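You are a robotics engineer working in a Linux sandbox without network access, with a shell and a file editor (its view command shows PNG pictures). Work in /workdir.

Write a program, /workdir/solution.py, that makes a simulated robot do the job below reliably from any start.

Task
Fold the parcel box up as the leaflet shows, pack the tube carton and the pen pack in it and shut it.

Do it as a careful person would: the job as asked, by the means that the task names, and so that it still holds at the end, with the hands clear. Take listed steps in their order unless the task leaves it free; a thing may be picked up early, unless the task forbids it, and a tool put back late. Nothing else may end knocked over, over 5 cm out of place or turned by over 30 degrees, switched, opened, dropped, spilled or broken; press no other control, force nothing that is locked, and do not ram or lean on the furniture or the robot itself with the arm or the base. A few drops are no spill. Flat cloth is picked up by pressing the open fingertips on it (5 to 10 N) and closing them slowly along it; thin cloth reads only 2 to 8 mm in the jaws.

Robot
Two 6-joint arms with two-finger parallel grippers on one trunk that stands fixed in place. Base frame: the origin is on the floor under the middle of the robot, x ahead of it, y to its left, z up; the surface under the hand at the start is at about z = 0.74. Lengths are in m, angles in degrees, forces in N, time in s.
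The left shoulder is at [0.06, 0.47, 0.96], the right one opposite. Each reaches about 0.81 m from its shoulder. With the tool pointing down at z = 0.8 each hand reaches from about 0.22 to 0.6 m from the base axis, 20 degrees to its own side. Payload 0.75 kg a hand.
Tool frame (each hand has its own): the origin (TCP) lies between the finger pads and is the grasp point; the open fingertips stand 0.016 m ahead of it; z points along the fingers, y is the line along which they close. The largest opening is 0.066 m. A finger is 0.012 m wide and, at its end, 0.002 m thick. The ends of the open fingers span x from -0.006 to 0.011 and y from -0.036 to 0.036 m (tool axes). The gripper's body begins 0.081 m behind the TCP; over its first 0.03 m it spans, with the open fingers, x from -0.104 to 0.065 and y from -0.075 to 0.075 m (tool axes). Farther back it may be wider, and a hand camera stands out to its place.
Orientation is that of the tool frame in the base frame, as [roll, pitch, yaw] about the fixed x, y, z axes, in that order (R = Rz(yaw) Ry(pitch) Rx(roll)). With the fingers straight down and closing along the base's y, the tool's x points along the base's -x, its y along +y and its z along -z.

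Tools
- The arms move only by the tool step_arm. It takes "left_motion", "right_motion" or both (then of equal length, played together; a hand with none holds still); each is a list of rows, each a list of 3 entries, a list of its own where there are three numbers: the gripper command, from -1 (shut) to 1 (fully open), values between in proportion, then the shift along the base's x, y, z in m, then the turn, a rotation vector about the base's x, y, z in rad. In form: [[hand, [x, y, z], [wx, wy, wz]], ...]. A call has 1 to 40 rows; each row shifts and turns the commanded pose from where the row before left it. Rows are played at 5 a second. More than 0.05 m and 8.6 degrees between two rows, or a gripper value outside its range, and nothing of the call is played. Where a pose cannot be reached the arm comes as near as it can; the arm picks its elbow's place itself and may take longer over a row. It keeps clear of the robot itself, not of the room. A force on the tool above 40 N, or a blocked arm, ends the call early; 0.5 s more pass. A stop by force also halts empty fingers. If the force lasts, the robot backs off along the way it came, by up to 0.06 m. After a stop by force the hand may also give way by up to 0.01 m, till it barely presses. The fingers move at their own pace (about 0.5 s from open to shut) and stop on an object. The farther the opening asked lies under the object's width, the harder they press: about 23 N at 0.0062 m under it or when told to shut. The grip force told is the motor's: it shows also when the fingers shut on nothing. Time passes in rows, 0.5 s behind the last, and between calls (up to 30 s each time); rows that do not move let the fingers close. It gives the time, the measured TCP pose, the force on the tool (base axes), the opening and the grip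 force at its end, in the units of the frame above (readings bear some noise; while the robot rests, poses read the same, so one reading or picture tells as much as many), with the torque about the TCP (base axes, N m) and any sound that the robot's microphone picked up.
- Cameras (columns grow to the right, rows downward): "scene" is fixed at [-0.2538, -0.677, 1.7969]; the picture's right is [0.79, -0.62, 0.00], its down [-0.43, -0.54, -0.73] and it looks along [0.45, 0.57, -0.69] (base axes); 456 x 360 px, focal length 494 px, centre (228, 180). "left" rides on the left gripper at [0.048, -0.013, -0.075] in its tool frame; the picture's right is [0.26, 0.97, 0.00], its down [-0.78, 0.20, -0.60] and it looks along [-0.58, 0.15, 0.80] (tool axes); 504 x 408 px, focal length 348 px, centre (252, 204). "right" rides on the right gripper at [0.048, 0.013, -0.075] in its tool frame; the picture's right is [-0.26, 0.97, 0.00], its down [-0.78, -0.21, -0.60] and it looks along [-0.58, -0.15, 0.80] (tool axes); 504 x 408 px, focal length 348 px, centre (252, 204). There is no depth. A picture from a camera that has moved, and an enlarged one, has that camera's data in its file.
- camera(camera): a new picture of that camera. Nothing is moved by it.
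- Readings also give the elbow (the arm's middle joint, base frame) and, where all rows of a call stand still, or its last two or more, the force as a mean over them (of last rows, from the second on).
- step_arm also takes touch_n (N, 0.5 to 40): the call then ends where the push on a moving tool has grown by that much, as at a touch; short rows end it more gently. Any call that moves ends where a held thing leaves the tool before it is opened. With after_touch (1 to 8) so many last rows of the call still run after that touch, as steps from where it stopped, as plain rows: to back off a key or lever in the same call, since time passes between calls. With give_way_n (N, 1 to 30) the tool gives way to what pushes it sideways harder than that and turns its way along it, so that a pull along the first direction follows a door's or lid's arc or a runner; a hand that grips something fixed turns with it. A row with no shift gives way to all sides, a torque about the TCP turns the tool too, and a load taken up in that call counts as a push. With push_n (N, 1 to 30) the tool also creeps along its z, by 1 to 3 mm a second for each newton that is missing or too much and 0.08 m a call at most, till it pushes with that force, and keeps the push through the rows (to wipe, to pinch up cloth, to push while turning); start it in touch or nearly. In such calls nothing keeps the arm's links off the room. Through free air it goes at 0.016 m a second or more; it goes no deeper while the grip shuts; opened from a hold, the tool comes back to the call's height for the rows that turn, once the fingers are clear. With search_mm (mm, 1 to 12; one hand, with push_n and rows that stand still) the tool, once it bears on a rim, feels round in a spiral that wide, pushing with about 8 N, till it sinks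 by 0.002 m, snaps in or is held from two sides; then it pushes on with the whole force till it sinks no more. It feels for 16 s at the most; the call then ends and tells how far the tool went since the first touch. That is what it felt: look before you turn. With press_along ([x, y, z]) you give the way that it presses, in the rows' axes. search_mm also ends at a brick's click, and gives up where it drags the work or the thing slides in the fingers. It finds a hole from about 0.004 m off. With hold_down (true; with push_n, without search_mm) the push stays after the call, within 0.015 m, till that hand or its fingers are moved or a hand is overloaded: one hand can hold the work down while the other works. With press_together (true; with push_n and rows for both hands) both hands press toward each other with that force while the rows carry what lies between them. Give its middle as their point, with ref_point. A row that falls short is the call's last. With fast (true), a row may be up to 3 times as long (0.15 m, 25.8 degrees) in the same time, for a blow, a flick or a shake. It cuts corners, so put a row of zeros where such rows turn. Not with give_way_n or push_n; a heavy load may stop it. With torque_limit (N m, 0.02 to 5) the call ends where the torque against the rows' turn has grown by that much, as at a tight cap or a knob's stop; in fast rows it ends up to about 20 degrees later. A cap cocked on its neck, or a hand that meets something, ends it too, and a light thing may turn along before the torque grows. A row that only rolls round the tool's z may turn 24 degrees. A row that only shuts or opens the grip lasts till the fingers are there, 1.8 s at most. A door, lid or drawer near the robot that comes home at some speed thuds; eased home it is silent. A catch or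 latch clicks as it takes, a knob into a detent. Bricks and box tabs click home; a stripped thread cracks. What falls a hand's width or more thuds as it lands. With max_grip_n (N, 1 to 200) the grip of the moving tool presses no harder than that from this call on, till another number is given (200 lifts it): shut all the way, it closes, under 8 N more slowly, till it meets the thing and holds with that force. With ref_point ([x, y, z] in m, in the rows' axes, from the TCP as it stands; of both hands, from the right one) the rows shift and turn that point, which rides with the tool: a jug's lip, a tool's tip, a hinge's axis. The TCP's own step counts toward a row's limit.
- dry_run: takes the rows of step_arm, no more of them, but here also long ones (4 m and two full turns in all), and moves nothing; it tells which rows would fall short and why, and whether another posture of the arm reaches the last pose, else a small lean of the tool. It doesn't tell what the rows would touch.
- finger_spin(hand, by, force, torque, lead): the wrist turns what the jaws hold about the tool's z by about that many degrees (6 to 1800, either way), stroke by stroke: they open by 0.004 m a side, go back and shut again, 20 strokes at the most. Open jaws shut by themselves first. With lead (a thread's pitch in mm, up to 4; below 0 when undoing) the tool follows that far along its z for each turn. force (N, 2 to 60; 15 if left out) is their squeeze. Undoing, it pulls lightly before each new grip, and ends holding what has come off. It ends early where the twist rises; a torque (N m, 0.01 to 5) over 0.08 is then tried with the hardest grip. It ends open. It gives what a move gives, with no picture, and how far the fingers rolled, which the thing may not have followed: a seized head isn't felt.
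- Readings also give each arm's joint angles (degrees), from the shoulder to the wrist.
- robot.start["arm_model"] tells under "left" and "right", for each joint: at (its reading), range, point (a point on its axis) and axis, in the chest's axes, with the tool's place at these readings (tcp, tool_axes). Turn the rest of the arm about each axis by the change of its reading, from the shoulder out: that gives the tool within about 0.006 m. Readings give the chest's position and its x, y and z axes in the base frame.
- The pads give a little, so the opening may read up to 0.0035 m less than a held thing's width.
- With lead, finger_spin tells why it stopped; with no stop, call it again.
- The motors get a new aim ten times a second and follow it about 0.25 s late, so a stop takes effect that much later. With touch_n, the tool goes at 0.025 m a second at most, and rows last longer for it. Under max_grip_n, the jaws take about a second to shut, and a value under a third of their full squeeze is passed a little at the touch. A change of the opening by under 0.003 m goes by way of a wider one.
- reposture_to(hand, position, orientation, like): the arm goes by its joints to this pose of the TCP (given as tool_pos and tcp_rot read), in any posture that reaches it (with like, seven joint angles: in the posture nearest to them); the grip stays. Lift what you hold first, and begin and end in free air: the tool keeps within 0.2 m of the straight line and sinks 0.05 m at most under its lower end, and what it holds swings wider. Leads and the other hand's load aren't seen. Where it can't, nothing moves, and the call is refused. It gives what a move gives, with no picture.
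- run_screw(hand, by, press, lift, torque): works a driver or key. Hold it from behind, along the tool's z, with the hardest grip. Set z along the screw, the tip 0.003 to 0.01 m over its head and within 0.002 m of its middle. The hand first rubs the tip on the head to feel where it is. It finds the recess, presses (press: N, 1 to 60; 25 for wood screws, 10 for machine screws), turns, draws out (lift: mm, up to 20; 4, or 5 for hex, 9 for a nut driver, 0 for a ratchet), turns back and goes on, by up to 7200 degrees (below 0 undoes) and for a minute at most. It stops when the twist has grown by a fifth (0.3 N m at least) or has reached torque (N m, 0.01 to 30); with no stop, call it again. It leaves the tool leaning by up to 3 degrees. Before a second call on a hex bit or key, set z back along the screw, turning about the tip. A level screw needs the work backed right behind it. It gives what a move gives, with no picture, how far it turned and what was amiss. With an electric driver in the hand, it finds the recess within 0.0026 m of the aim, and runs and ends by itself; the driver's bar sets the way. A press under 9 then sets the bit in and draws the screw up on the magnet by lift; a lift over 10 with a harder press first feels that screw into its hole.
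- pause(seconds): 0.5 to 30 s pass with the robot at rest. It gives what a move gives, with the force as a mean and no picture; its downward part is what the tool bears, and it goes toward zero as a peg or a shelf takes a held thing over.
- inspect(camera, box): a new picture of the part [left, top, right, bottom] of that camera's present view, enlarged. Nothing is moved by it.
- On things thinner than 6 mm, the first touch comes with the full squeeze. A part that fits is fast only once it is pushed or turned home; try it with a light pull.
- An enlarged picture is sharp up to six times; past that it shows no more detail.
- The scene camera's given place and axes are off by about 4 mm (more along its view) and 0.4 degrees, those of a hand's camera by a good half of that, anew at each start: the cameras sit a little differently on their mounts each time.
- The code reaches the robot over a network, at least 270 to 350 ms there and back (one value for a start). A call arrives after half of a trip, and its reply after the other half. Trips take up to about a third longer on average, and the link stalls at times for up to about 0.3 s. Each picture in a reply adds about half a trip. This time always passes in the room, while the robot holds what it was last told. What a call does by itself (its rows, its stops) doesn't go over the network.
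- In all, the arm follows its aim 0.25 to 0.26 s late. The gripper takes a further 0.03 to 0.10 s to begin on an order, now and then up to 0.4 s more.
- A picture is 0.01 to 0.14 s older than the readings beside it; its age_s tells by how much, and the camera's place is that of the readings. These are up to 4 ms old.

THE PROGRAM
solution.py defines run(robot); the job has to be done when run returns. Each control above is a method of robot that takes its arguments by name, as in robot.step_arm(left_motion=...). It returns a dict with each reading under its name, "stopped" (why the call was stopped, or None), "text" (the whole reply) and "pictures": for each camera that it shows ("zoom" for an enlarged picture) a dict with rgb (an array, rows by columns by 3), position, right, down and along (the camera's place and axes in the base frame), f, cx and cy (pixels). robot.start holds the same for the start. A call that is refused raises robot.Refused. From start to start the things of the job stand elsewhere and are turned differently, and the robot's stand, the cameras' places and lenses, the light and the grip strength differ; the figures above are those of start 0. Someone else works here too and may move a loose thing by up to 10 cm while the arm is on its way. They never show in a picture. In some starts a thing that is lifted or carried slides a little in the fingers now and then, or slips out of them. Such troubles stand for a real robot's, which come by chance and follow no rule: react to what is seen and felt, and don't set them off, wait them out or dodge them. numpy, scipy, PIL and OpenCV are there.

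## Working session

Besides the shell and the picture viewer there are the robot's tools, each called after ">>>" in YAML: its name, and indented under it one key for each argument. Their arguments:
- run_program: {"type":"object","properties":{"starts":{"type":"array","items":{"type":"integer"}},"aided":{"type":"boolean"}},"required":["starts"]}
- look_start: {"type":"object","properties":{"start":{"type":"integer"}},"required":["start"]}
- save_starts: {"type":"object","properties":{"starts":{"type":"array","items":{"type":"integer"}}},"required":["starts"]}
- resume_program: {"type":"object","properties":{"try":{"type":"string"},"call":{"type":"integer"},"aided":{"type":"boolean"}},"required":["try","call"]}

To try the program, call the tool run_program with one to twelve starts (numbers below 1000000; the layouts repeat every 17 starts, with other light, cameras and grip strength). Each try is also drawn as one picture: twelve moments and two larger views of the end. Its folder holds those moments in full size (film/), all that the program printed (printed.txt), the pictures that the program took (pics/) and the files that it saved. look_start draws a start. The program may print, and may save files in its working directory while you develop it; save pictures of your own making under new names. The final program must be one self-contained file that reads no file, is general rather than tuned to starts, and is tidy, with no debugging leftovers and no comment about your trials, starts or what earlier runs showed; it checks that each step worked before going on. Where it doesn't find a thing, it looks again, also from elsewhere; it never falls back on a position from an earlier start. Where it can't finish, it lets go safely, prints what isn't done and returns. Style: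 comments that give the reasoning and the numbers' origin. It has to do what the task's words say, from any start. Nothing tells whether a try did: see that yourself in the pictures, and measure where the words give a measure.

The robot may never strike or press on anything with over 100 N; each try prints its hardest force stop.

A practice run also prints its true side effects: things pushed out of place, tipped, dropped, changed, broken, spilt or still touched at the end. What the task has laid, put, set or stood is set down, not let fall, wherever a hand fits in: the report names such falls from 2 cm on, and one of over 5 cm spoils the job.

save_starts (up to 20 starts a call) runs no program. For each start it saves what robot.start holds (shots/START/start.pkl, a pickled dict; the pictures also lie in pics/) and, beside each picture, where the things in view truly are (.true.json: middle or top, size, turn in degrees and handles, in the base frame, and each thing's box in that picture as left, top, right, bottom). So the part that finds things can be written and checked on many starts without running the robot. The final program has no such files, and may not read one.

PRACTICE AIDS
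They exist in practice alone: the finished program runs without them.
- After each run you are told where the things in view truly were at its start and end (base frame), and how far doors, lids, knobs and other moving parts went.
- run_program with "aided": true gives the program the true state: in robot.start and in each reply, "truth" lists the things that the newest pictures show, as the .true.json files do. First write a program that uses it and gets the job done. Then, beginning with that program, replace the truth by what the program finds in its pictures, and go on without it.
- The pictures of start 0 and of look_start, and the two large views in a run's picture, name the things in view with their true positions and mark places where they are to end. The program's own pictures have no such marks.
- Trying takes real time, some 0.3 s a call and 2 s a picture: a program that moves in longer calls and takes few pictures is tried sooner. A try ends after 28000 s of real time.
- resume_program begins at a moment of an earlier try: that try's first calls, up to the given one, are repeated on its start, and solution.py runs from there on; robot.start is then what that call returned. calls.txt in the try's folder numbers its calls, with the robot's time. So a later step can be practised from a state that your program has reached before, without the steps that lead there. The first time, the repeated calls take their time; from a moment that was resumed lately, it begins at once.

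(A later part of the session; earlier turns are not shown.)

```bash
cd /workdir; ls; wc -l src/*.py; cat mk2.sh
```

```text
__pycache__
cal63.pkl
cal8.pkl
dev
m.png
m_scene.png
mk.sh
mk2.sh
pics
res.pkl
runs
shots
solution.py
src
src_v64
src_v65
start0
   114 src/box.py
   219 src/calib.py
   370 src/core.py
    41 src/dev.py
   539 src/fold.py
   466 src/fold_v61.py
   282 src/job.py
   304 src/sight.py
    31 src/x1.py
    15 src/x2.py
     6 src/y1.py
  2387 total
#!/bin/bash
cd /workdir/src; cat $(for f in "$@"; do echo $f.py; done) > ../solution.py; cd ..; python3 -m py_compile solution.py
```

```bash
cd /workdir; cat src/core.py src/box.py
```

```text
import contextlib
import itertools
import math
import re

import cv2
import numpy as np
from scipy.optimize import least_squares
from scipy.spatial.transform import Rotation

TABLE = 0.74
UP = np.array([0.0, 0.0, 1.0])


class Trouble(Exception):
    """A step did not work; the message says which."""


def turn(vector):
    return Rotation.from_rotvec(vector).as_matrix()


def turn_vector(matrix):
    return Rotation.from_matrix(matrix).as_rotvec()


def unit(vector):
    return np.asarray(vector, float) / np.linalg.norm(vector)


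def sin(degrees):
    return math.sin(math.radians(degrees))


def cos(degrees):
    return math.cos(math.radians(degrees))


def tool_axes(along, side):
    """The tool's orientation: fingers along `along`, camera toward `side`."""
    z = unit(along)
    x = unit(side - z * np.dot(side, z))
    return np.stack([x, np.cross(z, x), z], 1)


# ---------------------------------------------------------------------------
# The arms
# ---------------------------------------------------------------------------

# Link lengths as in robot.start["arm_model"]. The upper arm has a 60 mm dog-leg.
UPPER_ARM, DOG_LEG, FOREARM, WRIST_TO_TCP = 0.30594, math.atan2(0.06, 0.3), 0.300, 0.1997
SHOULDER = {"left": np.array([0.06, 0.47, 0.96]), "right": np.array([0.06, -0.47, 0.96])}
JOINT_RANGE = np.radians([[-173, 173], [-102, 68], [4, 176], [-173, 173], [-103, 124], [-173, 173]])
WRIST_TO_TOOL = np.array([[0, 0, 1.0], [0, 1, 0], [-1, 0, 0]])
TIP = 0.016         # the fingertips stand this far ahead of the TCP
WIDEST = 0.066
STRETCH = 0.585     # shoulder to wrist with the elbow still bent by 30 degrees
# Measured on the arms: how far each joint trails its aim through friction, and
# its stiffness in N m/rad.
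DEAD_BAND = np.radians([0.15, 0.7, 0.45, 0.2, 0.35, 0.3])
STIFFNESS = np.array([73.0, 200, 220, 60, 120, 20])


def rot_x(a):
    c, s = math.cos(a), math.sin(a)
    return np.array([[1, 0, 0], [0, c, -s], [0, s, c]])


def rot_y(a):
    c, s = math.cos(a), math.sin(a)
    return np.array([[c, 0, s], [0, 1, 0], [-s, 0, c]])


def rot_z(a):
    c, s = math.cos(a), math.sin(a)
    return np.array([[c, -s, 0], [s, c, 0], [0, 0, 1]])


def forward(name, q, jacobian=False):
    """TCP position and orientation (and the Jacobian) for six joint angles."""
    waist = rot_z(q[0])
    elbow = SHOULDER[name] + waist @ rot_y(q[1] + DOG_LEG) @ [0, 0, UPPER_ARM]
    fore = waist @ rot_y(q[1] + q[2] - math.pi / 2)
    wrist = elbow + fore[:, 0] * FOREARM
    rolled = fore @ rot_x(q[3])
    R = rolled @ rot_y(q[4]) @ rot_x(q[5]) @ WRIST_TO_TOOL
    p = wrist + R[:, 2] * WRIST_TO_TCP
    if not jacobian:
        return p, R
    axes = np.array([UP, waist[:, 1], waist[:, 1], fore[:, 0], rolled[:, 1], R[:, 2]])
    pivots = np.array([SHOULDER[name], SHOULDER[name], elbow, wrist, wrist, wrist])
    return np.vstack([np.cross(axes, p - pivots).T, axes.T])


def inverse(name, p, R):
    """Joint angles for a TCP pose, elbow up and wrist bent down; None if out of range."""
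    d = p - R[:, 2] * WRIST_TO_TCP - SHOULDER[name]
    out, reach = math.hypot(d[0], d[1]), np.linalg.norm(d)
    if not 0.15 < reach < UPPER_ARM + FOREARM - 0.002:
        return None
    upper = math.atan2(out, d[2]) - math.acos(
        (UPPER_ARM ** 2 + reach ** 2 - FOREARM ** 2) / (2 * UPPER_ARM * reach))
    waist = math.atan2(d[1], d[0])
    pitch = math.atan2(UPPER_ARM * math.cos(upper) - d[2], out - UPPER_ARM * math.sin(upper))
    M = (rot_z(waist) @ rot_y(pitch)).T @ R @ WRIST_TO_TOOL.T
    q = np.array([waist, upper - DOG_LEG, pitch + math.pi / 2 - upper + DOG_LEG,
                  math.atan2(M[1, 0], -M[2, 0]), math.acos(np.clip(M[0, 0], -1, 1)),
                  math.atan2(M[0, 1], M[0, 2])])
    return q if ((JOINT_RANGE[:, 0] < q) & (q < JOINT_RANGE[:, 1])).all() else None


class Way:
    """A waypoint; what is left out stays as it was.

    `point` is where the middle between the fingertips goes or, with `finger`
    (a direction), the inner edge of the fingertip on that side. `push` is the
    force that the hand is to exert there.
    """

    def __init__(self, point=None, R=None, opening=None, push=None, finger=None, rows=None):
        self.point, self.R, self.opening = point, R, opening
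        self.push, self.finger, self.rows = push, finger, rows


def tip_offset(R, opening, finger):
    """From the TCP to the fingertip that a Way names, in the base frame."""
    side = 0 if finger is None else np.sign(R[:, 1] @ finger)
    return R @ [0, side * max(opening, 0) / 2, TIP]


class Arm:
    """One arm: turns wanted true poses and forces into rows for step_arm.

    Three things stand between command and fingertip. The joints read a little
    wrong (`offsets`, found with the hand camera). They sag (`sag`, learned
    whenever the hand rests in free air). And they trail and give like springs
    with friction, which is added to the command beforehand; that is also how
    the hand is made to push with a given force.
    """

    def __init__(self, name, reading):
        self.name = name
        self.offsets, self.mount = np.zeros(6), np.zeros(6)
        self.sag = np.zeros(6)
        self.drag = np.zeros(6)     # the way each joint last moved, -1 to 1
        self.read(reading)
        self.opening = self.width
        self.restart()
        if "pictures" in reading and name in reading["pictures"]:
            picture = reading["pictures"][name]
            self.grey = np.ones(3)
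            self.camera_p = (picture["position"] - self.read_p) @ self.read_R
            self.camera_R = self.read_R.T @ camera_axes(picture)

    def read(self, reading):
        name = self.name
        self.read_p = np.array(reading[name + "_tool_pos"])
        self.read_R = Rotation.from_euler("xyz", reading[name + "_tcp_rot"], degrees=True).as_matrix()
        q = np.radians(reading[name + "_joint angles"])[[0, 1, 3, 4, 5, 6]]
        self.q = q * [-1, 1, 1, -1, 1, -1] if name == "left" else q     # the left arm reads mirrored
        self.force = np.array(reading[name + "_ft_force"])
        self.width = reading[name + "_grip_width"]
        shift, twist = self.misreading(self.q)
        self.p, self.R = self.read_p + shift, twist @ self.read_R

    def correct(self, offsets, mount):
        """Take on a new calibration; the hand is then to stay where it truly is."""
        self.offsets, self.mount = offsets, mount
        shift, twist = self.misreading(self.q)
        p, R = self.read_p + shift, twist @ self.read_R
        self.aim_p, self.aim_R = self.aim_p + p - self.p, R @ self.R.T @ self.aim_R
        self.p, self.R = p, R

    def misreading(self, q):
        p, R = forward(self.name, q)
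        true_p, true_R = forward(self.name, q + self.offsets)
        return true_p - p, true_R @ R.T

    def restart(self):
        """Take the present pose as aim and command, as the robot does after a stop."""
        self.sent_p, self.sent_R = self.read_p.copy(), self.read_R.copy()
        self.aim_p, self.aim_R, self.push = self.p.copy(), self.R.copy(), np.zeros(3)
        self.want_p, self.want_R, self.want_q = self.read_p.copy(), self.read_R.copy(), self.q.copy()
        self.command = (self.opening, self.sent_p, self.sent_R)
        self.sag = np.zeros(6)

    def tip(self, finger=None):
        return self.p + tip_offset(self.R, self.width, finger)

    def aimed_tip(self, finger=None):
        return self.aim_p + tip_offset(self.aim_R, self.opening, finger)

    def row(self, p, R, opening, push):
        q = inverse(self.name, p, R)
        if q is None:
            raise Trouble(f"the {self.name} hand cannot reach {np.round(p, 3)}")
        self.aim_p, self.aim_R, self.opening, self.push = p, R, opening, push
        shift, twist = self.misreading(q)
        self.want_p, self.want_R = p - shift - self.sag[:3], turn(-self.sag[3:]) @ twist.T @ R
        want_q = inverse(self.name, self.want_p, self.want_R)
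        if want_q is not None:
            self.drag = np.clip(self.drag + (want_q - self.want_q) / math.radians(0.1), -1, 1)
            self.want_q = want_q
        J = forward(self.name, q, jacobian=True)
        lead = J @ (DEAD_BAND * self.drag + J[:3].T @ push / STIFFNESS)
        # The gripper makes steps under 3 mm by way of a wider opening, so they are saved up.
        grip = opening if abs(opening - self.command[0]) > 0.0032 or opening == 0 else self.command[0]
        self.command = (grip, self.want_p + lead[:3], turn(lead[3:]) @ self.want_R)
        return self.command

    def send(self, command):
        """The row of step_arm that takes the robot's commanded pose on to `command`."""
        grip, p, R = command
        shift, twist = p - self.sent_p, turn_vector(R @ self.sent_R.T)
        part = 1 / max(1, np.linalg.norm(shift) / 0.049, np.linalg.norm(twist) / math.radians(8.5))
        self.sent_p, self.sent_R = self.sent_p + part * shift, turn(part * twist) @ self.sent_R
        return [float(np.clip(2 * grip / WIDEST - 1, -1, 1)), (part * shift).tolist(), (part * twist).tolist()]

    def rows(self, ways, step):
        """Commands through the waypoints, `step` metres, 6 degrees and 4 N a row at most."""
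        rows = []
        for way in ways:
            R0, opening0, push0 = self.aim_R, self.opening, self.push
            point0 = self.aimed_tip(way.finger)
            point = point0 if way.point is None else np.asarray(way.point, float)
            twist = np.zeros(3) if way.R is None else turn_vector(way.R @ R0.T)
            opening = opening0 if way.opening is None else way.opening
            push = push0 if way.push is None else np.asarray(way.push, float)
            count = way.rows or math.ceil(max(1, np.linalg.norm(point - point0) / step,
                                              np.linalg.norm(twist) / math.radians(6),
                                              np.linalg.norm(push - push0) / 4))
            for part in np.arange(1, count + 1) / count:
                R, now = turn(twist * part) @ R0, opening0 + (opening - opening0) * part
                p = point0 + (point - point0) * part - tip_offset(R, now, way.finger)
                rows.append(self.row(p, R, now, push0 + (push - push0) * part))
        return rows

    def reachable(self, point, R):
        """`point` for the fingertips, drawn level toward the shoulder if the arm would be at full stretch."""
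        wrist = point - R[:, 2] * (TIP + WRIST_TO_TCP) - SHOULDER[self.name]
        excess = max(1 - math.sqrt(STRETCH ** 2 - wrist[2] ** 2) / np.linalg.norm(wrist[:2]), 0)
        return point - excess * np.r_[wrist[:2], 0]

    def reaches(self, point, R):
        return np.allclose(self.reachable(point, R), point)

    def swing(self, way):
        """Waypoints to `way` along a straight line in joint space, which keeps the wrist in range."""
        opening = self.opening if way.opening is None else way.opening
        goal = way.point - tip_offset(way.R, opening, way.finger)
        q0, q1 = inverse(self.name, self.aim_p, self.aim_R), inverse(self.name, goal, way.R)
        if q0 is None or q1 is None:
            raise Trouble(f"the {self.name} hand cannot reach {np.round(goal, 3)}")
        count = math.ceil(max(1, np.abs(q1 - q0).max() / 0.1))
        ways = []
        for part in np.arange(1, count + 1) / count:
            p, R = forward(self.name, q0 + (q1 - q0) * part)
            p[2] = max(p[2], min(self.aim_p[2], goal[2]))
            ways.append(Way(p + R[:, 2] * TIP, R, opening))
        return ways

    def learn_sag(self):
        # Only most of the error is taken up: joints that reverse overshoot a little.
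        sag = np.r_[self.read_p - self.want_p, turn_vector(self.read_R @ self.want_R.T)]
        self.sag += 0.75 * (sag - self.sag)


class Rig:
    """Both arms."""

    def __init__(self, robot):
        self.robot = robot
        self.arms = {name: Arm(name, robot.start) for name in SHOULDER}
        self.reply, self.clicks = robot.start, 0

    def note(self, reply):
        self.reply = reply
        self.clicks += reply["text"].partition("heard:")[2].count("click")
        for arm in self.arms.values():
            arm.read(reply)

    def move(self, plans, step=0.03):
        """Play {arm: waypoints} together. Raises Trouble if the robot stops the call."""
        saved = {arm: dict(vars(arm)) for arm in plans}
        try:
            rows = {arm: arm.rows([ways] if isinstance(ways, Way) else ways, step)
                    for arm, ways in plans.items()}
        except Trouble:
            for arm in plans:
                vars(arm).update(saved[arm])
            raise
        count, done = max(map(len, rows.values())), 0
        while done < count:
            part = range(done, min(done + 40, count))
            self.note(self.robot.step_arm(**{
                arm.name + "_motion": [arm.send(own[min(i, len(own) - 1)]) for i in part]
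                for arm, own in rows.items()}))
            done = part.stop
            short = [line for line in self.reply["text"].splitlines() if "out of reach" in line]
            why = self.reply["stopped"] or (short[0] if short else "")
            if "held thing left" in why:
                # Card that slides out from between two pushing fingers counts as
                # lost. Both hands then rest where they are: go on from there.
                row = re.search(r"row (\d+)", why)
                done = part.start + int(row[1]) if row else done
                count = max(count, done + 2)
                for arm in self.arms.values():
                    arm.sent_p, arm.sent_R = arm.read_p, arm.read_R
                    rows.setdefault(arm, [arm.command])
            elif why:
                for arm in self.arms.values():
                    arm.restart()
                raise Trouble(why)

    def settle(self, *arms, within=0.0012):
        """In free air: learn the sag and close in on the aim."""
        for _ in range(3):
            for arm in arms:
                if np.linalg.norm(arm.force) > 12:
                    raise Trouble(f"the {arm.name} hand met something on its way")
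                arm.learn_sag()
            off = [arm for arm in arms
                   if np.linalg.norm(arm.tip() - arm.aimed_tip()) > within
                   or np.linalg.norm(turn_vector(arm.R @ arm.aim_R.T)) > 0.025]
            if not off:
                return
            self.move({arm: Way(rows=2) for arm in off})
            arms = off

    def insist(self, directions, most, within=0.001):
        """Push each of {arm: direction} harder, up to `most` newtons, till it is at its aim that way."""
        for _ in range(6):
            plans = {}
            for arm, direction in directions.items():
                short = (arm.aimed_tip() - arm.tip()) @ direction
                give = np.sum((direction @ forward(arm.name, arm.q, jacobian=True)[:3]) ** 2 / STIFFNESS)
                now = arm.push @ direction
                more = np.clip(now + 0.9 * short / give, 0, most) - now
                if abs(short) > within and abs(more) > 0.1:
                    plans[arm] = Way(push=arm.push + more * direction, rows=2)
            if not plans:
                return
            self.move(plans)

    def travel(self, plans, height, within=0.0012):
        """Take {arm: waypoint} up to `height` above the table, across and down to the waypoint."""
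        moves = {}
        for arm, way in plans.items():
            saved = dict(vars(arm))
            start = arm.aimed_tip()
            ways = [Way(push=np.zeros(3))] if arm.push.any() else []
            if start[2] < TABLE + height:
                ways.append(Way(arm.reachable(np.r_[start[:2], TABLE + height], arm.aim_R)))
            try:
                arm.rows(ways, 0.03)
                above = arm.reachable(np.r_[way.point[:2], max(way.point[2], TABLE + height)], way.R)
                ways += arm.swing(Way(above, way.R, way.opening, finger=way.finger))
            finally:
                vars(arm).update(saved)
            moves[arm] = ways + [Way(way.point, finger=way.finger)]
        self.move(moves)
        self.settle(*plans, within=within)

    def pause(self, seconds):
        self.note(self.robot.pause(seconds=seconds))

    def picture(self, camera):
        return self.robot.camera(camera=camera)["pictures"][camera]


# ---------------------------------------------------------------------------
# The box
# ---------------------------------------------------------------------------

# The blank as measured in the cameras' pictures, in mm, in its own frame: the
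# origin is on the table under the middle of the base, v points to the front
# wall and u to the side wall that is farther from the robot. Each panel has its
# parent, a point on its crease, the way it sticks out, and its outline.
CARD = 2.6


def _both(half):
    return half + [(-u, v) for u, v in reversed(half)]


PANELS = {
    "base": (None, None, None, _both([(91.3, 81.3), (91.3, -81.3)])),
    "front": ("base", (0, 81.3), (0, 1), _both([(92.8, 126.6), (92.8, 87), (91.3, 81.3)])),
    "top": ("front", (0, 126.6), (0, 1), _both([(88.7, 133.3), (88.7, 126.6)])),
    "inner": ("top", (0, 133.3), (0, 1), _both([(32, 176.5), (34, 179.4), (66, 179.4), (68, 176.5),
                                                (86, 176.5), (88.7, 133.3)])),
    "back": ("base", (0, -81.3), (0, -1), _both([(91.2, -81.3), (91.2, -127.5)])),
    "lid": ("back", (0, -127.5), (0, -1), _both([(86.8, -127.5), (86.8, -279.5)])),
    "flap": ("lid", (0, -279.5), (0, -1), _both([(82.7, -279.5), (70.8, -317.1)])),
}
SIDE_NAME = {1: "far", -1: "near"}
for _s, _name in SIDE_NAME.items():
    for _part, _parent, _crease, _out, _outline in (
            ("side", "base", (91.3, 0), (1, 0), [(91.3, 78.5), (136.6, 78.5), (136.6, -79), (91.3, -79)]),
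            ("front ear", _name + " side", (0, 78.5), (0, 1),
             [(94.5, 136.9), (124.5, 136.9), (134.7, 117), (134.7, 78.5), (94.5, 78.5)]),
            ("back ear", _name + " side", (0, -79), (0, -1),
             [(94.4, -79), (134.7, -79), (134.7, -111.2), (124.6, -131.2), (94.4, -131.2)]),
            ("wing", "lid", (86.8, 0), (1, 0),
             [(86.8, -133.5), (93.5, -135), (101.5, -140.5), (109, -148), (116.5, -159.5),
              (124.1, -174.5), (124.1, -259.7), (86.8, -273.8)])):
        PANELS[f"{_name} {_part}"] = (_parent, (_s * _crease[0], _crease[1]), (_s * _out[0], _out[1]),
                                      [(_s * u, v) for u, v in _outline][::_s])


class Box:
    """Where the blank lies and how far each crease is folded, in degrees."""

    def __init__(self, x, y, heading):
        self.place = np.array([x, y, heading], float)   # heading: direction of v, in rad
        self.angle = {name: 0.0 for name in PANELS}

    def copy(self):
        other = Box(*self.place)
        other.angle = dict(self.angle)
        return other

    @property
    def flip(self):
        """1 if the front wall points to the robot's left, else -1; the work is then mirrored."""
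        return 1 if math.sin(self.place[2]) > 0 else -1

    @property
    def axes(self):
        c, s = math.cos(self.place[2]), math.sin(self.place[2])
        return np.array([[s * self.flip, c, 0], [-c * self.flip, s, 0], [0, 0, 1]])

    @property
    def covered(self):
        """Whether the lid has come so far over that it is in the way of a hand at the front wall."""
        return self.angle["back"] + self.angle["lid"] > 125

    def at(self, u, v, z):
        return np.r_[self.place[:2], TABLE] + self.axes @ [u, v, z] / 1000

    def along(self, u, v, z):
        return self.axes @ np.array([u, v, z], float)

    def local(self, point):
        return (point - np.r_[self.place[:2], TABLE]) @ self.axes * 1000

    def hand(self, lean_u, lean_v, camera=(-1, 0)):
        """Fingers down, the hand leaning toward +u and +v by so many degrees, its camera toward (u, v)."""
        up = self.along(math.tan(math.radians(lean_u)), math.tan(math.radians(lean_v)), 1)
        return tool_axes(-up, self.along(*camera, 0))

    def frame(self, name):
        """(R, t): a point X of the flat blank is now at R X + t, in the box's frame."""
        parent, crease, out, _ = PANELS[name]
        if parent is None:
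            return np.eye(3), np.zeros(3)
        R0, t0 = self.frame(parent)
        pivot = np.array([*crease, CARD / 2])
        a = math.radians(self.angle[name])
        R = rot_x(a * out[1]) if out[1] else rot_y(-a * out[0])
        return R0 @ R, R0 @ (pivot - R @ pivot) + t0

    def on(self, name, u, v, z=CARD / 2):
        """Where a point of the flat blank is now, in the base frame."""
        R, t = self.frame(name)
        return self.at(*(R @ [u, v, z] + t))

    def arc(self, name, angle, radius, along, gap=0.0):
        """A point `gap` mm off a panel's outer face, were the panel folded to `angle`.

        It lies `radius` from the crease, and at the flat blank's u or v = `along` on it.
        """
        parent, crease, out, _ = PANELS[name]
        R, t = self.frame(parent)
        pivot = np.array([along, crease[1], CARD / 2] if out[1] else [crease[0], along, CARD / 2])
        point = pivot + radius * (np.array([*out, 0]) * cos(angle) + UP * sin(angle))
        return self.at(*(R @ point + t)) - self.normal(name, angle) * (CARD / 2 + gap) / 1000

    def normal(self, name, angle):
        """The way to push a panel that stands at `angle` to fold it farther."""
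        parent, _, out, _ = PANELS[name]
        return self.axes @ self.frame(parent)[0] @ (UP * cos(angle) - np.array([*out, 0]) * sin(angle))
```

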